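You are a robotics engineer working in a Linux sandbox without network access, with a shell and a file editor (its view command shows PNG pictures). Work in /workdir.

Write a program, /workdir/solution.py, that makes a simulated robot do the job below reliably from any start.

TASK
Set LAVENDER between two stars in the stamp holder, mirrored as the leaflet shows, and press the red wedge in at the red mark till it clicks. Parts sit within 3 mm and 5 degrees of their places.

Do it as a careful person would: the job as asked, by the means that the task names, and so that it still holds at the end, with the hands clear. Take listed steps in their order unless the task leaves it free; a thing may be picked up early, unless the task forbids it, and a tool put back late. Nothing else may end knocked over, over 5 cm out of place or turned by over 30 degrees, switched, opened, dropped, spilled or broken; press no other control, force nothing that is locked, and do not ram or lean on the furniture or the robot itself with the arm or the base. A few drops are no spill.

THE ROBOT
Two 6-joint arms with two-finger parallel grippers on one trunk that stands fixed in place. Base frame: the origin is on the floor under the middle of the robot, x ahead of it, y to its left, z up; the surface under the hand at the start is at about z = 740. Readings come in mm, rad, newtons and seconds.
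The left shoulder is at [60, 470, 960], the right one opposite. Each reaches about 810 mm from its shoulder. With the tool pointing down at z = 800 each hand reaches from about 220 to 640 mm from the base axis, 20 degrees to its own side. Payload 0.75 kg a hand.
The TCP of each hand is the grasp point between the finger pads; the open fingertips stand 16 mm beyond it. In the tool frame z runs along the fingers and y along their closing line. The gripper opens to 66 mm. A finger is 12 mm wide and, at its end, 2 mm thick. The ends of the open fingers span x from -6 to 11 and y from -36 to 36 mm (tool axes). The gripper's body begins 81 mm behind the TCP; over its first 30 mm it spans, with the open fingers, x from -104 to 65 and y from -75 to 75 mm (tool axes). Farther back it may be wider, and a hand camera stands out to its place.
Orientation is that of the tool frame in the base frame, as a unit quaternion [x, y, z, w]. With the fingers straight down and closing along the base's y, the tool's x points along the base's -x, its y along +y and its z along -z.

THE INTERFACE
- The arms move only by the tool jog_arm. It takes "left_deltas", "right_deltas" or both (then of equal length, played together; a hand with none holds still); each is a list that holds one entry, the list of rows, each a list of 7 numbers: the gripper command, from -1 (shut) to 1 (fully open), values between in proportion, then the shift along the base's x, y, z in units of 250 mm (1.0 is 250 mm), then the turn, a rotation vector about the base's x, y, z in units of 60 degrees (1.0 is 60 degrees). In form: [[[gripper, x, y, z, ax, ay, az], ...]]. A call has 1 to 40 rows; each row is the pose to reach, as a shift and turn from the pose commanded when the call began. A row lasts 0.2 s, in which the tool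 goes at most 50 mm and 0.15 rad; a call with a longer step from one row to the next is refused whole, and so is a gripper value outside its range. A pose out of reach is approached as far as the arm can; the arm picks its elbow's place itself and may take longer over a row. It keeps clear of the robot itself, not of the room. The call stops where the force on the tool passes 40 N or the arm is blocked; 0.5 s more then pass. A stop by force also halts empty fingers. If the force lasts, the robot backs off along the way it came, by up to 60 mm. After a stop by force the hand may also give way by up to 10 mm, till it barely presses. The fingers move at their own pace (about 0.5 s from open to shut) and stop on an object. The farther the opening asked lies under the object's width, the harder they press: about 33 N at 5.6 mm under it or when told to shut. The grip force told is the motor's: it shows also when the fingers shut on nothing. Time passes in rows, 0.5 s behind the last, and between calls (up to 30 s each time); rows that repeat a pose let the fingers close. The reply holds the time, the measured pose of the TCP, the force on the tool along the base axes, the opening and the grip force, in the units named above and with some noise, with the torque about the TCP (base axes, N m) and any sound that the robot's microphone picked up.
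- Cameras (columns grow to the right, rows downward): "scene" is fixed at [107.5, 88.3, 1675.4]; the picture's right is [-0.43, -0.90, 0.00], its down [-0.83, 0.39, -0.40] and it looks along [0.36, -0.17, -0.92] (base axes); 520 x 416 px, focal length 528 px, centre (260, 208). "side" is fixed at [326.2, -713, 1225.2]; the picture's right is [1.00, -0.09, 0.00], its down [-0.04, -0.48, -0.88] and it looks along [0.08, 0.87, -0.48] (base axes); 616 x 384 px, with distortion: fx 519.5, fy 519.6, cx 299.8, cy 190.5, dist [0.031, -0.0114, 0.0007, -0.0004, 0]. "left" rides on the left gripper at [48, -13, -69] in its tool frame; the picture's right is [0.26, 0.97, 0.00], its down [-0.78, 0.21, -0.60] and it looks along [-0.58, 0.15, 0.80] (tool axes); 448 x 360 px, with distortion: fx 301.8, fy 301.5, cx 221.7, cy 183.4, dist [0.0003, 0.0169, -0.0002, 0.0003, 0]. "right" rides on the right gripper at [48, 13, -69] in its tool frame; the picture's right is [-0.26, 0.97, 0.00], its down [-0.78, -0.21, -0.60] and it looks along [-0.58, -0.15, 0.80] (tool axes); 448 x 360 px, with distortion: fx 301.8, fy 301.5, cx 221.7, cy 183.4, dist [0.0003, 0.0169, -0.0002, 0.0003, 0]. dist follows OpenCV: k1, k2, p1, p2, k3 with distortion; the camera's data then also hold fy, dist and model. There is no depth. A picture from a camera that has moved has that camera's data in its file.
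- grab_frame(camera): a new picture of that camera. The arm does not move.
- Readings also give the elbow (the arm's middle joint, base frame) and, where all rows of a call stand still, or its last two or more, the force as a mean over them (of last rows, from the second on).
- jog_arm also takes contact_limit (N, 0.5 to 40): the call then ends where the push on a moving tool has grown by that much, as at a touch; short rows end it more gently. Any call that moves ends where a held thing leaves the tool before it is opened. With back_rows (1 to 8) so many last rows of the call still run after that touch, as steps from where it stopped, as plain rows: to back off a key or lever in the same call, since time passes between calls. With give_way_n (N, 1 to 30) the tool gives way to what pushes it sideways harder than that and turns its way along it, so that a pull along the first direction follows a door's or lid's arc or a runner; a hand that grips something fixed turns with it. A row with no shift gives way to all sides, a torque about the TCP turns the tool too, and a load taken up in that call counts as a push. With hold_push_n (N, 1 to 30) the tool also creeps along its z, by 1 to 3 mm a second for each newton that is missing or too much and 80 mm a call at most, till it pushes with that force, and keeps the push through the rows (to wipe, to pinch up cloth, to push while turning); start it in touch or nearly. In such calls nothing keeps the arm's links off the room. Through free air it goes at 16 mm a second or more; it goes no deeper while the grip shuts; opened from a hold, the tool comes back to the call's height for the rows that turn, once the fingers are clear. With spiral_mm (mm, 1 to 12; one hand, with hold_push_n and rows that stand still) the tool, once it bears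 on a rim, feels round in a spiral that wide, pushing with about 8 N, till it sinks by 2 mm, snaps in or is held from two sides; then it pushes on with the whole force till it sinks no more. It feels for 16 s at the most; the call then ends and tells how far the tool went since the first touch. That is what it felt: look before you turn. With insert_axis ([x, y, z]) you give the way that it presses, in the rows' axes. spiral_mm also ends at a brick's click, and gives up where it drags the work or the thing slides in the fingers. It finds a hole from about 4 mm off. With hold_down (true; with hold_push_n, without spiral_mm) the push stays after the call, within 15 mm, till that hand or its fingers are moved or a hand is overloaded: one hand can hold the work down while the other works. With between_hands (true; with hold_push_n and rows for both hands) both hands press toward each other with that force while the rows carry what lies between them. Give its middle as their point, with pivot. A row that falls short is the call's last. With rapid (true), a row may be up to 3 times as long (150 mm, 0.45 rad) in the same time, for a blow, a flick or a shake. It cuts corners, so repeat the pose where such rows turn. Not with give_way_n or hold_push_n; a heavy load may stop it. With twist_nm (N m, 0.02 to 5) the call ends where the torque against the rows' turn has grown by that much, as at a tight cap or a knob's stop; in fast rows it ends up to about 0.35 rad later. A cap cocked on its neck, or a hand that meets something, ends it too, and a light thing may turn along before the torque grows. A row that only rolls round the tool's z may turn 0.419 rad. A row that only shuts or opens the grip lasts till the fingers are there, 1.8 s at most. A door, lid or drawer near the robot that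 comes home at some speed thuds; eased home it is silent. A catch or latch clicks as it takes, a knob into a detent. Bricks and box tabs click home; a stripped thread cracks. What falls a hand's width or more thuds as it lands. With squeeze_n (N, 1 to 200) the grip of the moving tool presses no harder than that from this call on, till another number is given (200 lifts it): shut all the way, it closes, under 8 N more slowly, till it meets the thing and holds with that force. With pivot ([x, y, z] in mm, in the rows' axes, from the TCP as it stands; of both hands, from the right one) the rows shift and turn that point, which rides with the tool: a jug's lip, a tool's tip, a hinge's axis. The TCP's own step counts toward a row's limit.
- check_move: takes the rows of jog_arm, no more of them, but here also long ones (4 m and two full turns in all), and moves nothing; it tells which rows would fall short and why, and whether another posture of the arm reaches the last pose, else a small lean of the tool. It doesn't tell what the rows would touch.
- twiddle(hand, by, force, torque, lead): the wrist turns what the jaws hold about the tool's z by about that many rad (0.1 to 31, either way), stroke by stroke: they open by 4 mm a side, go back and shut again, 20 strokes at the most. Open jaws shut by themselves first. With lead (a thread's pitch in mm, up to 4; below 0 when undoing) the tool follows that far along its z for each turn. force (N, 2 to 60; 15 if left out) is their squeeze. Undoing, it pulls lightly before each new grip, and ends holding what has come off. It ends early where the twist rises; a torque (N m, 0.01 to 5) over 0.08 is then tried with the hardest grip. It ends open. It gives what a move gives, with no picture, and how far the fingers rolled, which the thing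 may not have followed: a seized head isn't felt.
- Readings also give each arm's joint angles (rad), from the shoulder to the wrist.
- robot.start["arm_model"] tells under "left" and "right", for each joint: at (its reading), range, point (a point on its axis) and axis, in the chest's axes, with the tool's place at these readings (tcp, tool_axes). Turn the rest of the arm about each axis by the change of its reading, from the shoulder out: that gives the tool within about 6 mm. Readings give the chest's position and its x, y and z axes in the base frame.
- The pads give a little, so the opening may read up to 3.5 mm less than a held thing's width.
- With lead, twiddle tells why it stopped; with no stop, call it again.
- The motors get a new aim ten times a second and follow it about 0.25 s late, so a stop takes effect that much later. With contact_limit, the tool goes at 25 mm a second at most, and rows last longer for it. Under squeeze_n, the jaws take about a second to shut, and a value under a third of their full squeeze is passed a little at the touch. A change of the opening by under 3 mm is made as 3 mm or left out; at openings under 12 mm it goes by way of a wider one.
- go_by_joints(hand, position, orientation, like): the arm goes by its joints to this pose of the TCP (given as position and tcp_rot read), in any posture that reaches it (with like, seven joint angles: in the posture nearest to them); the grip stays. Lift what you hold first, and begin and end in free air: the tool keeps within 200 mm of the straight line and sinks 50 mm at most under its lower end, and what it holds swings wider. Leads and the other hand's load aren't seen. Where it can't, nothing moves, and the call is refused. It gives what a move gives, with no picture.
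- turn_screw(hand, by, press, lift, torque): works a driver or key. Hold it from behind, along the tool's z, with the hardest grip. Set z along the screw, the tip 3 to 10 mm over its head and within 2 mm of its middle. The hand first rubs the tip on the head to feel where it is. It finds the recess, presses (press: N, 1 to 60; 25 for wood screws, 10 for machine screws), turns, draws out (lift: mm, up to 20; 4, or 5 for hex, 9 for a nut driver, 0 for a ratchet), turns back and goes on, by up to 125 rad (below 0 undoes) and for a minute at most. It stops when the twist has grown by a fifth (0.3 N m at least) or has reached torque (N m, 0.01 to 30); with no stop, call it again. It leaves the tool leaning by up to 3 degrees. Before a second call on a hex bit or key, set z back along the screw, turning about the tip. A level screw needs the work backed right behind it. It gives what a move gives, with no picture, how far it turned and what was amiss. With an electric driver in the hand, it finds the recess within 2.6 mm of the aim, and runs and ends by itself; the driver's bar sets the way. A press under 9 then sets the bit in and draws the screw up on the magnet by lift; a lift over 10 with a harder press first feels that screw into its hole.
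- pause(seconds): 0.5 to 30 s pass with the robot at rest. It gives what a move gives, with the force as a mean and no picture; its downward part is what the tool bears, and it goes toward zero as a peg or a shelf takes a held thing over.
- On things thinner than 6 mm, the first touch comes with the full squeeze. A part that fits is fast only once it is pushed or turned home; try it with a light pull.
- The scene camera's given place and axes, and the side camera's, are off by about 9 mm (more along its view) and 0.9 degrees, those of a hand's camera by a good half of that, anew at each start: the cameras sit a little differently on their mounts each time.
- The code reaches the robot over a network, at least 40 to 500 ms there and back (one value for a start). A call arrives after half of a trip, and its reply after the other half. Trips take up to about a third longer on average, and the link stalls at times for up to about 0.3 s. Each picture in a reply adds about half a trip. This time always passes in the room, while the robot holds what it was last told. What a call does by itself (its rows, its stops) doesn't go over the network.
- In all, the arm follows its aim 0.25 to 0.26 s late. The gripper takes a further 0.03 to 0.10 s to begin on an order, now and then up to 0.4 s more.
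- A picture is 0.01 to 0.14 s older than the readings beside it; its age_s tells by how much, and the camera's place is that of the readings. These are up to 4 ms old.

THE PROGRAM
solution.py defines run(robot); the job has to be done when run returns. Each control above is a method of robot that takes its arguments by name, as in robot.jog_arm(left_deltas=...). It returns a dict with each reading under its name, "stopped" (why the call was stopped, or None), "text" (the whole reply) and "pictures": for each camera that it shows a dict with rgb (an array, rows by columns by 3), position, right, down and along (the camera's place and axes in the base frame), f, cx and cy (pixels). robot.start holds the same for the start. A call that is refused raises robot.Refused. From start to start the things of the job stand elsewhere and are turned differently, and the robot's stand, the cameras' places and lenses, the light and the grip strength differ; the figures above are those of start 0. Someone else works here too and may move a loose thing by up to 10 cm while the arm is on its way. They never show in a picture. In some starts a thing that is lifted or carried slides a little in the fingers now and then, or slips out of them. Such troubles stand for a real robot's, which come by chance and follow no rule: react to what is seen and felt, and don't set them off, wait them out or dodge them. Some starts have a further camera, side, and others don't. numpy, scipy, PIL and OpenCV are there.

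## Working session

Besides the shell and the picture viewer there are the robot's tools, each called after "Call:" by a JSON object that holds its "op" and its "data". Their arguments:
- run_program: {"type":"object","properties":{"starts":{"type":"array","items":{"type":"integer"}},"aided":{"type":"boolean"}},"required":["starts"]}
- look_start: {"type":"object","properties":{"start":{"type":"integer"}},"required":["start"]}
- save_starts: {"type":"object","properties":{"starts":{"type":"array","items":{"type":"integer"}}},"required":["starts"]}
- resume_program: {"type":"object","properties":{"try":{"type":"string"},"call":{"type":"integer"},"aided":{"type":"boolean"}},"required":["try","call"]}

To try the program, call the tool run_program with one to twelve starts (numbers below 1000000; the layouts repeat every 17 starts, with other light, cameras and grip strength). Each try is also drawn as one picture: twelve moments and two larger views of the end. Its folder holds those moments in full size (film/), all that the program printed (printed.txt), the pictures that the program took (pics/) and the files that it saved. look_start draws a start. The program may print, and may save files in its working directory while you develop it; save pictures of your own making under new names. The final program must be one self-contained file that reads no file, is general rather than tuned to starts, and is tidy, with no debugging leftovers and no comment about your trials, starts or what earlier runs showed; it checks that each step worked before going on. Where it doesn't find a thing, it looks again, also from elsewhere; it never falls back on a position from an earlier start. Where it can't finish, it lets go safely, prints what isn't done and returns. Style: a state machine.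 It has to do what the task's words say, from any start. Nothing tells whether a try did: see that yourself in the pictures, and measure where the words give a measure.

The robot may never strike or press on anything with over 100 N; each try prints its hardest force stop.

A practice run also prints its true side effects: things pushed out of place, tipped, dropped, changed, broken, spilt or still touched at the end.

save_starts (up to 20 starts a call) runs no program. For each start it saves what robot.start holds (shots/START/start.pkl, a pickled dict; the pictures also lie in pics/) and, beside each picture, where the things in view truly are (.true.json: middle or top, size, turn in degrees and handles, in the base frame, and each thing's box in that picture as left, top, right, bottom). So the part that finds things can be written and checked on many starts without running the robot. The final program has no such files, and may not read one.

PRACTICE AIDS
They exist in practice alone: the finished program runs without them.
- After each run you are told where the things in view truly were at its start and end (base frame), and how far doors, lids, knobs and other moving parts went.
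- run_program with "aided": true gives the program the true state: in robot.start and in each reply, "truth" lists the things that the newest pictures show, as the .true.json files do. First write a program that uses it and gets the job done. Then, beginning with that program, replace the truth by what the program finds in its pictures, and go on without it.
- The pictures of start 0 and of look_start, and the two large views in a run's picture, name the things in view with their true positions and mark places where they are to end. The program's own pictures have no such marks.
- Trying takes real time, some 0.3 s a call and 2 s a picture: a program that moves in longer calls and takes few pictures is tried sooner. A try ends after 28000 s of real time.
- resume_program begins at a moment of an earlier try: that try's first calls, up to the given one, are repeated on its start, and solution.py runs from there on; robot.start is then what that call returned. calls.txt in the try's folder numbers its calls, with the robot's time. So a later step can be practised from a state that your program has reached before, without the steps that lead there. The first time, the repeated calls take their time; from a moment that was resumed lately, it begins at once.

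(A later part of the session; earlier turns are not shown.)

```bash
cd /workdir; cat src/p3_vision.py
```

```text
# ---------------------------------------------------------------- pictures

TABLE, WOOD, BROWN, RED, DARK, WHITE = range(6)
# What a material may look like, in shade or in glare, and what may be seen next to it.
LOOKS = {WOOD: (WOOD, WHITE), RED: (RED, BROWN), BROWN: (BROWN, WOOD, RED, DARK, WHITE)}
BESIDE = {WOOD: (TABLE, BROWN, RED), RED: (TABLE, WOOD, BROWN, DARK, WHITE), BROWN: (TABLE,)}


def sample(image, pixels, mode=cv2.INTER_LINEAR):
    return cv2.remap(image, np.ascontiguousarray(pixels, np.float32), None, mode, borderMode=cv2.BORDER_REPLICATE)


def square(size):
    return np.ones((size, size), np.uint8)


class View:
    """A picture with its camera's pose, and each pixel sorted by its colour relative to the green table's."""

    def __init__(self, picture):
        self.rgb = picture["rgb"].astype(np.float32)
        self.size = np.array(self.rgb.shape[1::-1])
        axes = np.column_stack([picture["right"], picture["down"], picture["along"]])
        self.pose = frame(Rotation.from_matrix(axes).as_matrix(), picture["position"])
        self.focal = np.array([picture["f"], picture.get("fy", picture["f"])], float)
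        self.centre = np.array([picture["cx"], picture["cy"]], float)
        self.distortion = np.array(picture.get("dist", np.zeros(5)), float)

        smooth = cv2.GaussianBlur(self.rgb, (0, 0), 0.8) + 4
        red, blue = (np.log(smooth[..., channel] / smooth[..., 1]) for channel in (0, 2))
        light = smooth.mean(2)
        green = (red < 0) & (blue < 0) & (red + blue < -0.15) & (light > 45)
        if not green.any():
            green = light > 0
        level = np.median(light[green])
        red, blue, self.light = red - np.median(red[green]), blue - np.median(blue[green]), light / level
        warm = (red - blue > np.where(self.light > 1.05, 0.17, 0.24)) & (red > 0.12)
        self.labels = np.select(
            [red + 1.2 * blue > 0.62, warm & ((red + 0.7 * blue > 0.23) | (self.light < 0.42)), warm,
             (red < 0.09) & (abs(blue) < 0.07) & (self.light > 0.33), self.light > 0.95],
            [RED, BROWN, WOOD, TABLE, WHITE], DARK).astype(np.uint8)
        self.covered = np.zeros_like(self.labels)
        r, g, b = self.rgb.transpose(2, 0, 1) * (130 / level)
        self.colours = np.dstack([(r + 2 * g + b) / 4, 2 * (r - g), 1.2 * (g - b)]).astype(np.float32)

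    @property
    def eye(self):
        return self.pose[:3, 3]

    def local(self, points):
        return (points - self.eye) @ self.pose[:3, :3]

    def pixels(self, local):
        flat = local[..., :2] / np.maximum(local[..., 2:], 1)
        x, y = flat[..., :1], flat[..., 1:]
        r2 = np.minimum(x * x + y * y, 2)
        k1, k2, p1, p2, k3 = self.distortion
        skew = np.concatenate([2 * p1 * x * y + p2 * (r2 + 2 * x * x), 2 * p2 * x * y + p1 * (r2 + 2 * y * y)], -1)
        return (flat * (1 + r2 * (k1 + r2 * (k2 + r2 * k3))) + skew) * self.focal + self.centre

    def project(self, points):
        return self.pixels(self.local(points))

    def shows(self, points, margin=4):
        pixels = self.project(points)
        inside = (self.local(points)[:, 2] > 20) & (pixels > margin).all(1) & (pixels < self.size - margin).all(1)
        return inside & (sample(self.covered, pixels[None], cv2.INTER_NEAREST)[0] == 0)

    def on_plane(self, pixels, z):
        """Where the rays through these pixels meet the height z."""
        pixels = np.atleast_2d(pixels).astype(float)
        rays = np.c_[(pixels - self.centre) / self.focal, np.ones(len(pixels))]
        for _ in range(3):
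            rays[:, :2] += (pixels - self.pixels(rays)) / self.focal
        rays = rays @ self.pose[:3, :3].T
        return self.eye + rays * (z - self.eye[2]) / np.minimum(rays[:, 2:], -1e-3)

    def scale(self, point):
        """Pixels per mm at a point."""
        return self.focal[0] / max(self.local(point)[2], 1)

    def gradients(self, points, normals):
        """How far each point's pixel moves along its normal per mm that the point moves along x, y and z."""
        local = self.local(points)
        flat = normals * self.focal / local[:, 2:]
        return np.c_[flat, -(flat * local[:, :2]).sum(1) / local[:, 2]] @ self.pose[:3, :3].T

    def share(self, mask, *labels):
        return np.isin(self.labels[mask], labels).mean() if mask.any() else 0.0

    def silhouette(self, points):
        mask = np.zeros(self.labels.shape, np.uint8)
        hull = cv2.convexHull(np.round(np.clip(self.project(points), -4000, 4000) * 8).astype(np.int32))
        return cv2.fillConvexPoly(mask, hull, 1, shift=3)

    def patches(self, mask):
        """The patches of a mask that lie on the work area."""
        mask = cv2.morphologyEx(mask.astype(np.uint8), cv2.MORPH_OPEN, square(3))
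        outlines = cv2.findContours(mask, cv2.RETR_LIST, cv2.CHAIN_APPROX_SIMPLE)[0]
        blobs = [Blob(self, outline) for outline in outlines if cv2.contourArea(outline, True) < -20]
        return [blob for blob in blobs if (WORK_AREA[0] < blob.place()[:2]).all()
                and (blob.place()[:2] < WORK_AREA[1]).all() and blob.area() > 150]

    def islands(self):
        """The blocks and wedges that are seen whole, with the table all round them."""
        found = self.patches((self.labels != TABLE) | (cv2.dilate(self.covered, square(3)) > 0))
        return [blob for blob in found if 280 < blob.area() < 1700 and blob.fill > 0.85 and blob.material
                and (blob.hull > 0).all() and (blob.hull < self.size - 1).all()]


class Blob:
    """The convex hull of a patch of a picture."""

    def __init__(self, view, outline):
        self.view, self.hull = view, cv2.convexHull(outline)[:, 0]
        self.fill = cv2.contourArea(outline) / cv2.contourArea(self.hull)
        self.mask = cv2.fillConvexPoly(np.zeros(view.labels.shape, np.uint8), self.hull, 1)
        rows, columns = np.nonzero(self.mask)
        self.count, self.middle = len(rows), np.array([columns.mean(), rows.mean()])
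        shares = np.bincount(view.labels[rows, columns], minlength=6) / self.count
        self.material = RED if shares[RED] > 0.3 else WOOD if shares[WOOD] > 0.15 else None

    def on_table(self):
        """The share of the blob's surroundings that is table."""
        return self.view.share(cv2.dilate(self.mask, square(9)) > cv2.dilate(self.mask, square(5)), TABLE)

    def place(self):
        return self.view.on_plane(self.middle, TABLE_Z + 13)[0]

    def area(self):
        return self.count / self.view.scale(self.place()) ** 2


# ---------------------------------------------------------------- things and their edges

# The ways a box can rest, by the side that is up; the first is upright, the last upside down.
RESTS = [np.eye(3), rot_y(90 * DEG), rot_y(-90 * DEG), rot_x(90 * DEG), rot_x(-90 * DEG), rot_x(180 * DEG)]
CORNERS = grid((-1, 1), (-1, 1), (-1, 1))


def prism_edges(half, taper=None):
    """A box's edges as (start, end, normal, normal); a taper (inset, length) thins its lower end along x."""
    x, y, z = half
    right = [(x - taper[0], -z), (x, taper[1] - z), (x, z)] if taper else [(x, -z), (x, z)]
    ring = np.array([(x, 0, z) for x, z in right] + [(-x, 0, z) for x, z in right[::-1]])
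    sides = np.cross((0, 1, 0), np.roll(ring, -1, 0) - ring)
    sides /= norm(sides, axis=1, keepdims=True)
    ends = np.array([(0, -1.0, 0), (0, 1.0, 0)])
    across = [(*(corner + y * ends), sides[i - 1], sides[i]) for i, corner in enumerate(ring)]
    around = [(ring[i - 1] + y * end, ring[i] + y * end, sides[i - 1], end) for i in range(len(ring)) for end in ends]
    return np.array(across + around)


SHAPES = {WOOD: prism_edges(BLOCK_HALF), RED: prism_edges(WEDGE_HALF, WEDGE_TAPER), BROWN: prism_edges(HOLDER_HALF)}


class Body:
    """A letter block, the wedge or the holder."""

    def __init__(self, material, position):
        self.material, self.shape = material, SHAPES[material]
        self.half = self.shape[:, 0].max(0)
        self.pose = self.resting(np.eye(3), position)
        self.arm = self.seat = None
        self.seen_from = []
        self.forget()

    def forget(self):
        self.posed, self.letter, self.certainty, self.letter_end_seen = False, None, 0.0, 0.0

    @property
    def position(self):
        return self.pose[:3, 3]

    @property
    def upright(self):
        return self.posed and self.pose[2, 2] > 0.9

    @property
    def understood(self):
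        """Whether it is known how the thing rests and, for an upright block, what its letter is."""
        if self.material == WOOD and not self.upright:
            return self.posed and self.letter_end_seen > 0
        return self.posed and self.certainty > (0.1 if self.material == WOOD else 0.2)

    def corners(self):
        return apply(self.pose, CORNERS * self.half)

    def resting(self, rotation, position):
        """The pose of standing on the table, so turned, at this x and y."""
        on_letter = self.material == WOOD and rotation[2, 2] < -0.9
        return frame(rotation, (*position[:2], TABLE_Z + abs(rotation[2]) @ self.half + on_letter * LETTER_HEIGHT))

    def hides(self, eye, points):
        """Which points lie behind the body, seen from the eye."""
        to_body = inv(self.pose)
        start = apply(to_body, eye)
        way = apply(to_body, points) - start + 1e-9
        near, far = (-self.half - 0.8 - start) / way, (self.half + 0.8 - start) / way
        enter, leave = np.minimum(near, far).max(1), np.maximum(near, far).min(1)
        return (enter < leave) & (enter < 1) & (leave > 0)

    def distances(self, points):
        """How far each point lies outside the body, raised letter included; below zero inside."""
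        grown = (0, 0, LETTER_HEIGHT / 2 * (self.material == WOOD))
        half = self.half + grown if self.posed else np.full(3, 18.0)
        beyond = abs(apply(inv(self.pose), points) - grown) - half
        return norm(np.maximum(beyond, 0), axis=1) + np.minimum(beyond.max(1), 0)

    def edge_points(self, view):
        """Points along the edges that face the camera: place, direction, way into the body, whether on the outline."""
        eye, found = apply(inv(self.pose), view.eye), []
        for edge in self.shape:
            middle, way, normals = edge[:2].mean(0), edge[1] - edge[0], edge[2:]
            facing = normals @ (eye - middle) / norm(eye - middle)
            outline, length = facing.min() <= 0, norm(way)
            if facing.max() <= 0 or not (outline or (facing.min() > 0.12 and normals[0] @ normals[1] < 0.9)):
                continue
            count = int(min(max(length * view.scale(apply(self.pose, middle)) / 3, 3), length / 2 + 8))
            inward = -normals[facing.argmin()] if outline else -normals.sum(0)
            found += [[*(edge[0] + way * i / (count + 1)), *(way / length), *inward, outline]
                      for i in range(1, count + 1)]
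        found = np.array(found).reshape(-1, 10)
        return found[:, :3], found[:, 3:6], found[:, 6:9], found[:, 9] > 0


def find_steps(view, pixels, normals, reach, accept):
    """Searches along each normal for the strongest step in colour between two accepted labels.

    Returns the offset of the step in pixels and its strength, which is zero where there is none.
    """
    offsets = np.arange(-math.ceil(reach) - 3, math.ceil(reach) + 3.01, 0.5)
    line = pixels[:, None] + offsets[:, None] * normals[:, None]
    across = normals[:, None, ::-1] * (1, -1)
    colours = sum(sample(view.colours, line + side * across) for side in (-1, 0, 1)) / 3
    labels = sample(view.labels, line, cv2.INTER_NEAREST)
    contrast = norm(colours[:, 8:-4] + colours[:, 7:-5] - colours[:, 4:-8] - colours[:, 5:-7], axis=2) / 3
    before, here, after = contrast[:, :-2], contrast[:, 1:-1], contrast[:, 2:]
    usable = (here >= before) & (here > after) & (here > 5) & accept(labels[:, 2:-12], labels[:, 12:-2])
    usable &= sample(view.covered, line, cv2.INTER_NEAREST)[:, 7:-7] == 0
    offsets = offsets[7:-7]
    best = (here * usable * np.exp(-0.5 * (offsets / reach) ** 2)).argmax(1)
    pick = np.arange(len(best)), best
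    bend = np.minimum(before[pick] - 2 * here[pick] + after[pick], -1e-6)
    return offsets[best] + np.clip(0.25 * (before[pick] - after[pick]) / bend, -0.5, 0.5), here[pick] * usable[pick]


class Edges:
    """The edges of one body as found in a picture, within reach (pixels) of where they are expected."""

    def __init__(self, view, body, others, reach):
        self.view, self.body, self.reach = view, body, reach
        points, directions, inward, outline = body.edge_points(view)
        world, turn = apply(body.pose, points), body.pose[:3, :3]
        pixels = view.project(world)
        tangents = view.project(world + 0.1 * directions @ turn.T) - pixels
        normals = tangents[:, ::-1] * (1, -1) / (norm(tangents, axis=1, keepdims=True) + 1e-9)
        normals *= -np.sign(((view.project(world + 0.1 * inward @ turn.T) - pixels) * normals).sum(1))[:, None]
        seen = view.shows(world)
        far = view.eye + 3 * (world - 1.5 * inward @ turn.T - view.eye)
        for other in others:
            if other is not body and seen.any():
                seen &= ~other.hides(view.eye, world)
                if other.material == body.material:
                    seen &= ~(outline & other.hides(view.eye, far))
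        self.points, self.normals, self.outline = points[seen], normals[seen], outline[seen]
        self.pixels, self.weights, self.expected = pixels[seen], np.zeros(seen.sum()), 0
        if seen.any():
            self.search()

    def search(self):
        looks, behind = LOOKS[self.body.material], BESIDE[self.body.material]

        def accept(inside, outside):
            beyond = np.where(self.outline[:, None], np.isin(outside, behind) & (inside != outside),
                              np.isin(outside, looks))
            return np.isin(inside, looks) & beyond
        background = sample(self.view.labels, (self.pixels + 3 * self.normals)[None], cv2.INTER_NEAREST)[0]
        self.expected = (self.outline & np.isin(background, (*behind, self.body.material))).sum()
        offsets, strength = find_steps(self.view, self.pixels, self.normals, self.reach, accept)
        self.pixels = self.pixels + (offsets + 0.2 * self.outline)[:, None] * self.normals
        self.weights = np.minimum(strength / 20, 1) * np.where(self.outline, 1, 0.5)

    def misses(self):
        return ((self.view.project(apply(self.body.pose, self.points)) - self.pixels) * self.normals).sum(1)

    def support(self):
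        """The share of the expected outline that is found where the body is thought to be."""
        return ((self.weights > 0) & self.outline & (abs(self.misses()) < 1.3)).sum() / max(self.expected, 8)

    def agreement(self):
        """Like support, but stricter and for all edges."""
        return ((self.weights > 0) * np.exp(-0.5 * (self.misses() / 0.6) ** 2)).sum() / max(len(self.points), 8)

    def equations(self):
        """The misses, their weights, and their slopes by a step of the body and by a step of the camera."""
        world, misses = apply(self.body.pose, self.points), self.misses()
        gradients = self.view.gradients(world, self.normals)
        weights = (self.weights / max(0.7, 0.2 * self.reach) / (1 + (misses / (0.35 * self.reach)) ** 2)) ** 2
        return (misses, weights, np.c_[gradients, np.cross(world - self.body.position, gradients)],
                -np.c_[gradients, np.cross(world - self.view.eye, gradients)])


def narrowing(reach):
    """Search distances in pixels, from this one down to the finest."""
    return [max(2.0, reach * 0.6 ** i) for i in range(max(0, math.ceil(math.log(reach / 2, 1 / 0.6))) + 2)]


def fit_body(view, body, others, spread, reach, axes=np.eye(3)):
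    """Moves a body onto its edges in a picture; spread is the prior doubt of shift and turn along these axes."""
    start, basis = body.pose, np.kron(np.eye(2), axes) * spread
    x = np.zeros(6)
    for distance in narrowing(reach):
        edges = Edges(view, body, others, distance)
        for _ in range(2):
            misses, weights, by_body, _ = edges.equations()
            by_x = by_body @ basis
            x -= np.linalg.solve(by_x.T * weights @ by_x + np.eye(6), by_x.T * weights @ misses + x)
            body.pose = nudged(start, basis @ x)
    return edges.support()


def fit_mount(view, hand, opening):
    """Finds from the fingers' outline how the camera sits on the gripper; None if they aren't seen clearly."""
    lines = [np.linspace(*line, count) for line, count in zip(FINGER_OUTLINE, (24, 8, 24))]
    points = np.vstack([(line + (0, opening / 2, 0)) * (1, side, 1) for side in (1, -1) for line in lines])
    directions = np.vstack([np.gradient(line, axis=0) * (1, side, 1) for side in (1, -1) for line in lines])
    middles = np.c_[np.ones(len(points)), np.sign(points[:, 1]) * (opening / 2 + 3), np.full(len(points), 4)]
    spread, best = np.r_[[3.5] * 3, [0.005] * 3], (0.6, None)
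    view.labels, view.covered = np.where(view.light < 0.68, DARK, TABLE).astype(np.uint8), 0 * view.covered
    for x in np.c_[grid((0, -1.2, 1.2), (0, -1.2, 1.2), (0,)), np.zeros((9, 3))]:
        for reach in narrowing(24):
            view.pose = nudged(CAMERA_MOUNT[hand], spread * x)
            pixels = view.project(points)
            normals = (view.project(points + directions) - pixels)[:, ::-1] * (1, -1)
            normals /= norm(normals, axis=1, keepdims=True)
            normals *= np.sign(((pixels - view.project(middles)) * normals).sum(1))[:, None]
            offsets, strength = find_steps(view, pixels, normals, reach,
                                           lambda inside, outside: (inside == DARK) & (outside == TABLE))
            found = (strength > 8) & view.shows(points)
            weights = found / (0.3 * reach * (1 + (offsets / (0.35 * reach)) ** 2)) ** 2
            gradients = view.gradients(points, normals)
            by_x = np.c_[gradients, np.cross(points - view.eye, gradients)] * spread
            x = x - np.linalg.solve(by_x.T * weights @ by_x + np.eye(6), by_x.T * weights @ offsets + x)
        score = (found & (abs(offsets) < 0.6)).sum() / view.shows(points).sum()
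        if score > best[0]:
            best = (score, nudged(CAMERA_MOUNT[hand], spread * x))
    return best[1]


# ---------------------------------------------------------------- reading letters

LETTER_GRID = np.dstack(np.meshgrid(np.arange(-7.25, 7.3, 0.25), np.arange(-10.25, 10.3, 0.25)))


def draw_letter(strokes):
    image = np.zeros(LETTER_GRID.shape[:2], np.float32)
    for stroke in strokes:
        for a, b in zip(np.array(stroke), np.array(stroke[1:])):
            t = np.clip((LETTER_GRID - a) @ (b - a) / ((b - a) @ (b - a)), 0, 1)
            image = np.maximum(image, np.clip(5.1 - 4 * norm(LETTER_GRID - a - t[..., None] * (b - a), axis=2), 0, 1))
    return image.astype(np.float32)


LETTERS = {(letter, turned): draw_letter([np.array(stroke) * (-1 if turned else 1) for stroke in strokes])
           for letter, strokes in STROKES.items() for turned in (False, True)
           if not (turned and letter in SAME_WHEN_TURNED)}


def match_letters(view, pose, slack=1.0, keys=LETTERS):
    """How well each letter, as it is or turned by half, matches the top of a block; also where it lies on it."""
    pad = round(slack * 4)
    flat = np.dstack(np.meshgrid(*((np.arange(n + 2 * pad) - (n - 1) / 2 - pad) / 4 for n in LETTER_GRID.shape[1::-1])))
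    points = apply(pose, np.dstack([flat, np.full(flat.shape[:2], BLOCK_HALF[2] + LETTER_HEIGHT / 2)]))
    darkness = -np.log(sample(view.rgb[..., 0], view.project(points)) + 10)
    eye = apply(inv(pose), view.eye) - (0, 0, BLOCK_HALF[2])
    lean = 4 * LETTER_HEIGHT * eye[:2] / max(eye[2], 0.3 * norm(eye))
    matches = {}
    for key in keys:
        layers = [cv2.warpAffine(LETTERS[key], np.c_[np.eye(2), lean * height], LETTER_GRID.shape[1::-1])
                  for height in (-0.5, 0, 0.5)]
        template = cv2.GaussianBlur(np.max(layers, 0), (0, 0), 1 + 2.5 / view.scale(pose[:3, 3]))
        _, score, _, place = cv2.minMaxLoc(cv2.matchTemplate(darkness, template, cv2.TM_CCOEFF_NORMED))
        matches[key] = (score, (np.array(place) - pad) / 4)
    return matches
```

```bash
cd /workdir; cat src/p4_world.py
```

```text
# ---------------------------------------------------------------- the map

ARM_STATES = len(ERROR_SPREAD)
PIXEL_AXES = np.eye(2)


def middle_equations(view, body, blob):
    """Like Edges.equations, for the middle of a blob."""
    point = np.tile(body.position, (2, 1))
    gradients = view.gradients(point, PIXEL_AXES)
    weights = np.full(2, (1 + 1.5 * view.scale(body.position)) ** -2)
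    return (view.project(body.position) - blob.middle, weights, np.c_[gradients, np.zeros((2, 3))],
            -np.c_[gradients, np.cross(point - view.eye, gradients)])


def overlap(view, body, blob):
    """Intersection over union of a body's outline and a blob."""
    hull = cv2.convexHull(view.project(body.corners()).astype(np.float32))
    seen = blob.hull.astype(np.float32)
    common = cv2.intersectConvexConvex(hull, seen)[0]
    return common / (cv2.contourArea(hull) + cv2.contourArea(seen) - common)


def find_pose(view, body, blob, others):
    """Finds on which side a small thing rests and how it is turned."""
    trials = []
    for favour, rest in ((0.04, RESTS[0]), (0, RESTS[1]), (0, RESTS[3])):
        place = view.on_plane(blob.middle, body.resting(rest, (0, 0))[2, 3])[0]
        guesses = []
        for yaw in range(0, 180, 10):
            body.pose = body.resting(rot_z(yaw * DEG) @ rest, place)
            guesses.append((overlap(view, body, blob), body.pose))
        body.pose = max(guesses, key=lambda guess: guess[0])[1]
        support = fit_body(view, body, others, (3, 3, 0.5, 0.01, 0.01, 0.2), 2.5 * view.scale(place) + 1)
        trials.append((0.5 * support + overlap(view, body, blob) + favour, support, body.pose, rest))
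    _, support, pose, rest = max(trials, key=lambda trial: trial[0])
    turn = pose[:3, :3] @ rest.T
    body.pose = body.resting(rot_z(math.atan2(turn[1, 0], turn[0, 0])) @ rest, pose[:3, 3])
    body.posed = support > 0.5


def read_block(view, body, others):
    """Finds out on which end of a block its letter is and, if that is the top, reads it."""
    towards = apply(inv(body.pose), view.eye)
    end = math.copysign(1, towards[2])
    facing = (abs(towards[2]) - BLOCK_HALF[2]) / norm(towards)
    face = apply(body.pose, grid(np.linspace(-6, 6, 13), np.linspace(-9, 9, 19), (end * BLOCK_HALF[2],)))
    sharpness = min(view.scale(body.position) * facing, 2.0)
    if (facing < 0.3 or sharpness < 0.55 or not view.shows(face).all()
            or any(other.hides(view.eye, face).any() for other in others if other is not body)):
        return
    dark, bright = np.percentile(sample(view.rgb[..., 0], view.project(face)[None]), (8, 85))
    if sharpness > body.letter_end_seen:
        body.letter_end_seen = sharpness
        if (dark < 0.68 * bright) != (end > 0):
            body.pose = body.resting(body.pose[:3, :3] @ RESTS[5], body.position)
    if not body.upright or sharpness < 0.75:
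        return
    (best, (letter, turned)), (second, _) = sorted((score, key) for key, (score, _)
                                                   in match_letters(view, body.pose).items())[:-3:-1]
    certainty = (best - second) * sharpness * (best > 0.68)
    if certainty > max(0.04, 0.6 * body.certainty):
        body.letter, body.certainty = letter, certainty
        body.pose = body.pose @ frame(rot_z(math.pi * turned))


def read_wedge(view, body, others):
    """Gathers evidence for which end of the wedge is the thin one."""
    if body.certainty > 0.8 or view.scale(body.position) < 1.0 or view.shows(body.corners()).sum() < 7:
        return
    poses, fits = (body.pose, body.pose @ frame(rot_x(math.pi))), []
    for body.pose in poses:
        fit_body(view, body, others, (1.5, 1.5, 1.0, 0.02, 0.02, 0.06), 5)
        fits.append(Edges(view, body, others, 4).agreement())
    evidence = body.certainty + (fits[0] - fits[1]) * (max(fits) > 0.6)
    body.pose, body.certainty = poses[int(evidence < 0)], abs(evidence)


def find_leaflet(view):
    """The leaflet's foot as a frame, x into the leaflet: the nearest long edge between table and white paper."""
    paper = cv2.morphologyEx((view.labels == WHITE).astype(np.uint8), cv2.MORPH_OPEN, square(3))
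    table = cv2.morphologyEx((view.labels == TABLE).astype(np.uint8), cv2.MORPH_OPEN, square(5))
    rim = cv2.dilate(paper, square(3)) & cv2.dilate(table, square(5)) & (1 - paper)
    points = view.on_plane(np.argwhere(rim)[:, ::-1], TABLE_Z)[:, :2]
    points = points[(points[:, 0] > WORK_AREA[0][0]) & (norm(points, axis=1) < 1300)]
    lines = []
    for yaw in np.arange(-45, 45.1, 1) * DEG:
        depth, side = (points @ rot_z(yaw)[:2, :2]).T
        for foot in np.arange(350, 900, 3):
            bins = np.unique(np.round(side[abs(depth - foot) < 3] / 10)) * 10
            if len(bins) > 25:
                within = abs(bins - bins[:, None] - LEAFLET_HALF_WIDTH) <= LEAFLET_HALF_WIDTH
                lines.append((within.sum(1).max(), foot, yaw, bins[within[within.sum(1).argmax()]]))
    lines = [line for line in lines if line[0] > 25]
    if not lines:
        return None
    poses = [(count, frame(rot_z(yaw), rot_z(yaw) @ (foot, (bins[0] + bins[-1]) / 2, TABLE_Z)))
             for count, foot, yaw, bins in lines]
    return max(poses, key=lambda entry: entry[0] - entry[1][0, 3] / 8)[1]


def find_holder(view):
    """The holder's pose from a picture that shows all of it, x towards the red mark."""
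    for blob in sorted(view.patches(view.labels == BROWN), key=lambda blob: -blob.count):
        outline = view.on_plane(blob.hull, TABLE_Z + 1.4 * HOLDER_HALF[2])[:, :2]
        middle, sides, angle = cv2.minAreaRect(outline.astype(np.float32))
        if not (175 < max(sides) < 250 and 30 < min(sides) < 85 and blob.on_table() > 0.35):
            continue
        poses = [frame(rot_z((angle + 90 * (sides[1] > sides[0]) + turn) * DEG), (*middle, TABLE_Z + HOLDER_HALF[2]))
                 for turn in (0, 180)]
        mark = grid((MARK_X - 14, MARK_X + 14), (-14, 14), (HOLDER_HALF[2],))
        reds = [view.share(view.silhouette(apply(pose, mark)) > 0, RED) for pose in poses]
        if max(reds) > 2 * min(reds) + 0.03:
            return poses[np.argmax(reds)]
    return None


class World:
    """The things and the arms' errors, with their joint covariance."""

    def __init__(self, robot):
        self.robot = robot
        self.errors = np.zeros((len(HANDS), ARM_STATES))
        self.arms = {hand: Arm(robot, hand, errors) for hand, errors in zip(HANDS, self.errors)}
        self.last_posture = {hand: np.zeros(6) for hand in HANDS}
        self.covariance = np.diag(np.tile(ERROR_SPREAD, len(HANDS)) ** 2)
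        self.bodies = []
        self.holder = self.leaflet = None
        self.row = []
        self.held = None

    # -- bookkeeping

    def states(self, thing):
        if isinstance(thing, Arm):
            return HANDS.index(thing.hand) * ARM_STATES + np.arange(ARM_STATES)
        return self.errors.size + 3 * self.bodies.index(thing) + np.arange(3)

    def add(self, body, doubt, turn_doubt=0.3):
        self.bodies.append(body)
        self.covariance = np.pad(self.covariance, (0, 3))
        self.doubt(body, doubt, turn_doubt)

    def doubt(self, body, doubt, turn_doubt):
        self.covariance[self.states(body), self.states(body)] += np.square([doubt, doubt, turn_doubt])

    def remove(self, body):
        states = self.states(body)
        self.covariance = np.delete(np.delete(self.covariance, states, 0), states, 1)
        self.bodies.remove(body)
        if body is self.holder:
            self.holder = None

    def loose(self):
        return [body for body in self.bodies if body is not self.holder]

    def everything(self):
        """All bodies, with those in the holder and in a hand brought up to date."""
        carried = [(body, self.holder.pose) for body in self.row if self.holder]
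        if self.held:
            carried.append((self.held, self.held.arm.tool()))
        for body, carrier in carried:
            body.pose = carrier @ body.seat
        return self.bodies + [body for body, _ in carried]

    def shift(self, step):
        self.errors += step[:self.errors.size].reshape(self.errors.shape)
        for body, (x, y, yaw) in zip(self.bodies, step[self.errors.size:].reshape(-1, 3)):
            body.pose = nudged(body.pose, (x, y, 0, 0, 0, yaw))

    # -- the scene camera

    def scan(self):
        """Compares the map with a picture of the scene camera, and adds and drops things to suit it."""
        view = View(self.robot.grab_frame(camera="scene")["pictures"]["scene"])
        if self.leaflet is None:
            self.leaflet = find_leaflet(view)
        blobs = view.islands()
        self.align_scene(view, blobs)
        pose = find_holder(view)
        if self.holder and pose is not None:
            step = step_between(self.holder.pose, pose)
            if norm(step[:3]) > 9 or abs(step[5]) > 5 * DEG:
                self.remove(self.holder)
        if not self.holder and pose is not None:
            self.holder = Body(BROWN, pose[:3, 3])
            self.holder.pose, self.holder.posed = pose, True
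            self.add(self.holder, 5, 2.5 * DEG)
        for body in self.loose():
            if view.shows(body.corners()).all() and view.share(view.silhouette(body.corners()) > 0, TABLE) > 0.65:
                self.remove(body)
        self.discover(view, blobs, 4)
        touching = view.patches(view.labels == WOOD) + view.patches(view.labels == RED)
        self.discover(view, [blob for blob in touching
                             if blob.material and blob.on_table() > 0.45 and blob.area() < 2600], 6)
        return view

    def align_scene(self, view, blobs):
        """Corrects the scene camera's pose by the things that the hand cameras have placed."""
        start, x, spread = view.pose, np.zeros(6), np.r_[[9.0] * 3, [DEG] * 3]
        for limit in (20, 12, 8):
            rows = [middle_equations(view, body, blob) for body in self.loose() for blob in blobs
                    if body.posed and blob.material == body.material and norm(blob.place() - body.position) < limit]
            if rows:
                misses, weights, _, by_camera = map(np.concatenate, zip(*rows))
                by_x = by_camera * spread
                x -= np.linalg.solve(by_x.T * weights @ by_x + np.eye(6), by_x.T * weights @ misses + x)
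                view.pose = nudged(start, spread * x)

    def discover(self, view, blobs, doubt):
        """Adds a thing for each blob that no known thing explains. Tells whether there was one."""
        known = np.zeros_like(view.labels)
        for body in self.everything():
            if view.local(body.corners())[:, 2].min() > 5:
                known |= view.silhouette(body.corners())
        fresh = [blob for blob in blobs if (blob.mask & known).sum() < 0.3 * blob.count
                 and (self.leaflet is None or self.leaflet_distances(blob.place()[None])[0] > 5)]
        for blob in fresh:
            self.add(Body(blob.material, blob.place()), doubt)
        return bool(fresh)

    # -- the hand cameras

    def look(self, arm):
        """Takes a picture with a hand's camera and brings the map up to date with it."""
        view = arm.picture()
        self.loosen(arm)
        if self.held and self.held.arm is arm:
            self.measure_held(view)
        blobs = view.islands()
        for last in (False, False, True):
            total, covariance, edges = self.adjust(arm, view, blobs)
            upset = self.drop_doubtful(view, edges)
            if last or not upset:
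                self.apply_doubts(upset, covariance)
                break
            self.shift(-total)
            self.apply_doubts(upset, self.covariance)
            view.pose = arm.tool() @ arm.mount
        if self.discover(view, blobs, 4):
            _, self.covariance, edges = self.adjust(arm, view, blobs)
        view.supports = {found.body: found.support() for found in edges if found.expected >= 8}
        for body in self.loose():
            if body.posed:
                (read_block if body.material == WOOD else read_wedge)(view, body, self.everything())
        return view

    def loosen(self, arm):
        """The local part of an arm's errors fades as the arm leaves the posture of its last picture."""
        kept = 0.97 * math.exp(-norm((arm.joints - self.last_posture[arm.hand]) / 0.6) ** 2)
        self.last_posture[arm.hand] = arm.joints
        states = self.states(arm)[LOCAL_ERRORS]
        arm.errors[LOCAL_ERRORS] *= kept
        self.covariance[states] *= kept
        self.covariance[:, states] *= kept
        self.covariance[states, states] += (1 - kept ** 2) * ERROR_SPREAD[LOCAL_ERRORS] ** 2

    def place_camera(self, arm, view):
        """Sets the view's pose from the arm's errors; returns how it moves with them."""
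        def camera(errors):
            return true_tool(arm.hand, arm.joints, errors) @ arm.mount
        view.pose = camera(arm.errors)
        return slopes(camera, arm.errors)

    def by_state(self, arm, by_errors, body, equations):
        _, _, by_body, by_camera = equations
        slope = np.zeros((len(by_body), len(self.covariance)))
        slope[:, self.states(arm)] = by_camera @ by_errors
        slope[:, self.states(body)] = by_body[:, [0, 1, 5]]
        return slope

    def pair_up(self, arm, view, blobs):
        """The set of pairs of thing and blob that agrees best with the map, grown from every likely first pair."""
        by_errors = self.place_camera(arm, view)
        bodies = [body for body in self.loose() if view.local(body.position)[2] > 40
                  and (abs(view.project(body.position) - view.centre) < view.size).all()]
        if not bodies or not blobs:
            return []
        rows = [middle_equations(view, body, blobs[0]) for body in bodies]
        slope = np.vstack([self.by_state(arm, by_errors, body, row) for body, row in zip(bodies, rows)])
        prior = slope @ self.covariance @ slope.T + np.diag(1 / np.concatenate([row[1] for row in rows]))
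        middles = np.array([blob.middle for blob in blobs])
        alike = np.array([[body.material == blob.material for blob in blobs] for body in bodies])
        index = np.arange(2 * len(bodies)).reshape(-1, 2)

        def distances(expected, spread):
            misses = middles - expected[index][:, None]
            return np.einsum("ija,iab,ijb->ij", misses, inv(spread[index[:, :, None], index[:, None]]), misses)

        start = view.project(np.array([body.position for body in bodies])).ravel()
        best = (0, [])
        for seed in np.argwhere(alike & (distances(start, prior) < 12)):
            expected, spread, free, pairs, score = start, prior, alike.copy(), [], 0
            i, j = seed
            while True:
                costs = np.where(free, distances(expected, spread), np.inf)
                if pairs:
                    i, j = np.unravel_index(costs.argmin(), costs.shape)
                if costs[i, j] > 12:
                    break
                gain = spread[:, index[i]] @ inv(spread[np.ix_(index[i], index[i])])
                expected = expected + gain @ (middles[j] - expected[index[i]])
                spread = spread - gain @ spread[index[i]] + 1e-6 * np.eye(len(spread))
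                free[i], free[:, j] = False, False
                pairs.append((bodies[i], blobs[j]))
                score += 14 - costs[i, j]
            best = max(best, (score, pairs), key=lambda entry: entry[0])
        return best[1]

    def adjust(self, arm, view, blobs):
        """Fits the state to a picture: first to the blobs' middles, then to ever closer edges."""
        pairs = self.pair_up(arm, view, blobs)
        prior, total = inv(self.covariance), np.zeros(len(self.covariance))

        def improve(edges):
            by_errors = self.place_camera(arm, view)
            information, pull = prior.copy(), prior @ total
            for body, rows in ([(body, middle_equations(view, body, blob)) for body, blob in pairs]
                               + [(found.body, found.equations()) for found in edges]):
                slope = self.by_state(arm, by_errors, body, rows)
                information += slope.T * rows[1] @ slope
                pull += slope.T * rows[1] @ rows[0]
            step = -np.linalg.solve(information, pull)
            self.shift(step)
            total[:] += step
            return inv(information), self.place_camera(arm, view)

        improve([])
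        covariance, by_errors = improve([])
        for body, blob in pairs:
            if not body.posed and view.scale(body.position) > 0.95:
                before = body.position.copy()
                find_pose(view, body, blob, [other for other in self.everything() if other.posed])
                total[self.states(body)[:2]] += (body.position - before)[:2]
        reaches = {}
        for body in self.bodies:
            near = view.local(body.corners())[:, 2]
            if body.posed and 50 < near.max() and near.min() < 420:
                edges = Edges(view, body, self.everything(), 2)
                if len(edges.points) > 5:
                    slope = self.by_state(arm, by_errors, body, edges.equations())
                    doubt = np.sqrt(np.percentile((slope @ covariance * slope).sum(1), 80))
                    reaches[body] = min(2 + 3 * doubt, 22 if body is self.holder else 6 * view.scale(body.position))
        edges = []
        for turn in range(len(narrowing(max([2, *reaches.values()])))):
            others = self.everything()
            edges = [Edges(view, body, others, max(2.0, reach * 0.6 ** turn)) for body, reach in reaches.items()]
            improve(edges)
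            covariance, _ = improve(edges)
        return total, (covariance + covariance.T) / 2, edges

    def drop_doubtful(self, view, edges):
        """The things that the picture doesn't show where the map has them, each with whether it is gone outright."""
        upset = {found.body: False for found in edges if found.expected >= 14 and found.support() < 0.4}
        for body in self.loose():
            if view.shows(body.corners(), 8).sum() >= 6 and view.scale(body.position) > 0.7:
                inner = apply(body.pose, CORNERS * (body.half * 0.7 if body.posed else 12))
                if view.share(view.silhouette(inner) > view.covered, TABLE) > (0.6 if body.posed else 0.9):
                    upset[body] = True
        return upset

    def apply_doubts(self, upset, covariance):
        self.covariance = covariance
        for body, gone in upset.items():
            if gone:
                self.remove(body)
            elif body is self.holder:
                self.doubt(body, 5, 3 * DEG)
            else:
                self.doubt(body, 5, 0.3)
                body.forget()

    def measure_held(self, view):
        """Finds how the held thing sits between the fingers."""
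        body, tool = self.held, self.held.arm.tool()
        others = self.everything()
        start, trials = body.pose, []
        for favour, spread, reach in ((0.12, (1.5, 0.4, 1.5, 0.015, 0.04, 0.015), 7),
                                      (0.0, (5, 0.5, 5, 0.02, 0.25, 0.02), 26)):
            body.pose = start
            support = fit_body(view, body, others, spread, reach, tool[:3, :3])
            trials.append((support + favour, support, body.pose))
            if trials[0][1] > 0.85:
                break
        _, body.support, body.pose = max(trials, key=lambda trial: trial[0])
        if body.support > 0.5:
            body.seat = inv(tool) @ body.pose

    def measure_in_row(self, view, body):
        """Finds by its letter how far along the slot a block sits. Tells whether it is there; None if it is hidden."""
        others = self.everything()
        top = apply(body.pose, grid((-5, 0, 5), (-8, 0, 8), (BLOCK_HALF[2] + LETTER_HEIGHT,)))
        if not view.shows(top).all() or any(other.hides(view.eye, top).any() for other in others if other is not body):
            return None
        score, (x, y) = match_letters(view, body.pose, 7, [(body.letter, False)])[body.letter, False]
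        dbg('   row', body.letter, round(score, 2), 'at', round(body.seat[0, 3] + x, 1), y)
        if score < 0.6 or abs(y) > 2.5:
            return False
        body.seat = shifted(body.seat, (x, 0, 0))
        return True

    # -- room to move

    def leaflet_distances(self, points):
        depth, side, height = apply(inv(self.leaflet), points).T
        before = height * math.sin(LEAFLET_LEAN) - depth * math.cos(LEAFLET_LEAN)
        return np.max([before, abs(side) - LEAFLET_HALF_WIDTH, height - LEAFLET_HEIGHT], 0)

    def room(self, points, obstacles):
        """The least distance of these points from the furniture, the leaflet and these bodies."""
        least = min(points[:, 2].min() - TABLE_Z, WALL_X - points[:, 0].max(),
                    np.max([points[:, 0] - STAND_EDGE_X, points[:, 2] - STAND_Z], 0).min())
        if self.leaflet is not None:
            least = min(least, self.leaflet_distances(points).min() - 6)
        low = points[points[:, 2] < TABLE_Z + 100]
        for body in obstacles if len(low) else ():
            if norm(low[:, :2] - body.position[:2], axis=1).min() < norm(body.half) + 50:
                least = min(least, body.distances(low).min())
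        return min(least, 45.0)

    def clearance(self, tool, opening, handled=None):
        """The room round the gripper; the fingers may touch the handled thing and pass along the row."""
        others = [body for body in self.everything() if body is not self.held and body is not handled]
        beside = [body for body in others if handled is None or body not in self.row]
        return min(self.room(apply(tool, finger_points(opening)), beside),
                   self.room(apply(tool, GRIPPER_BODY), others) - 7)
```

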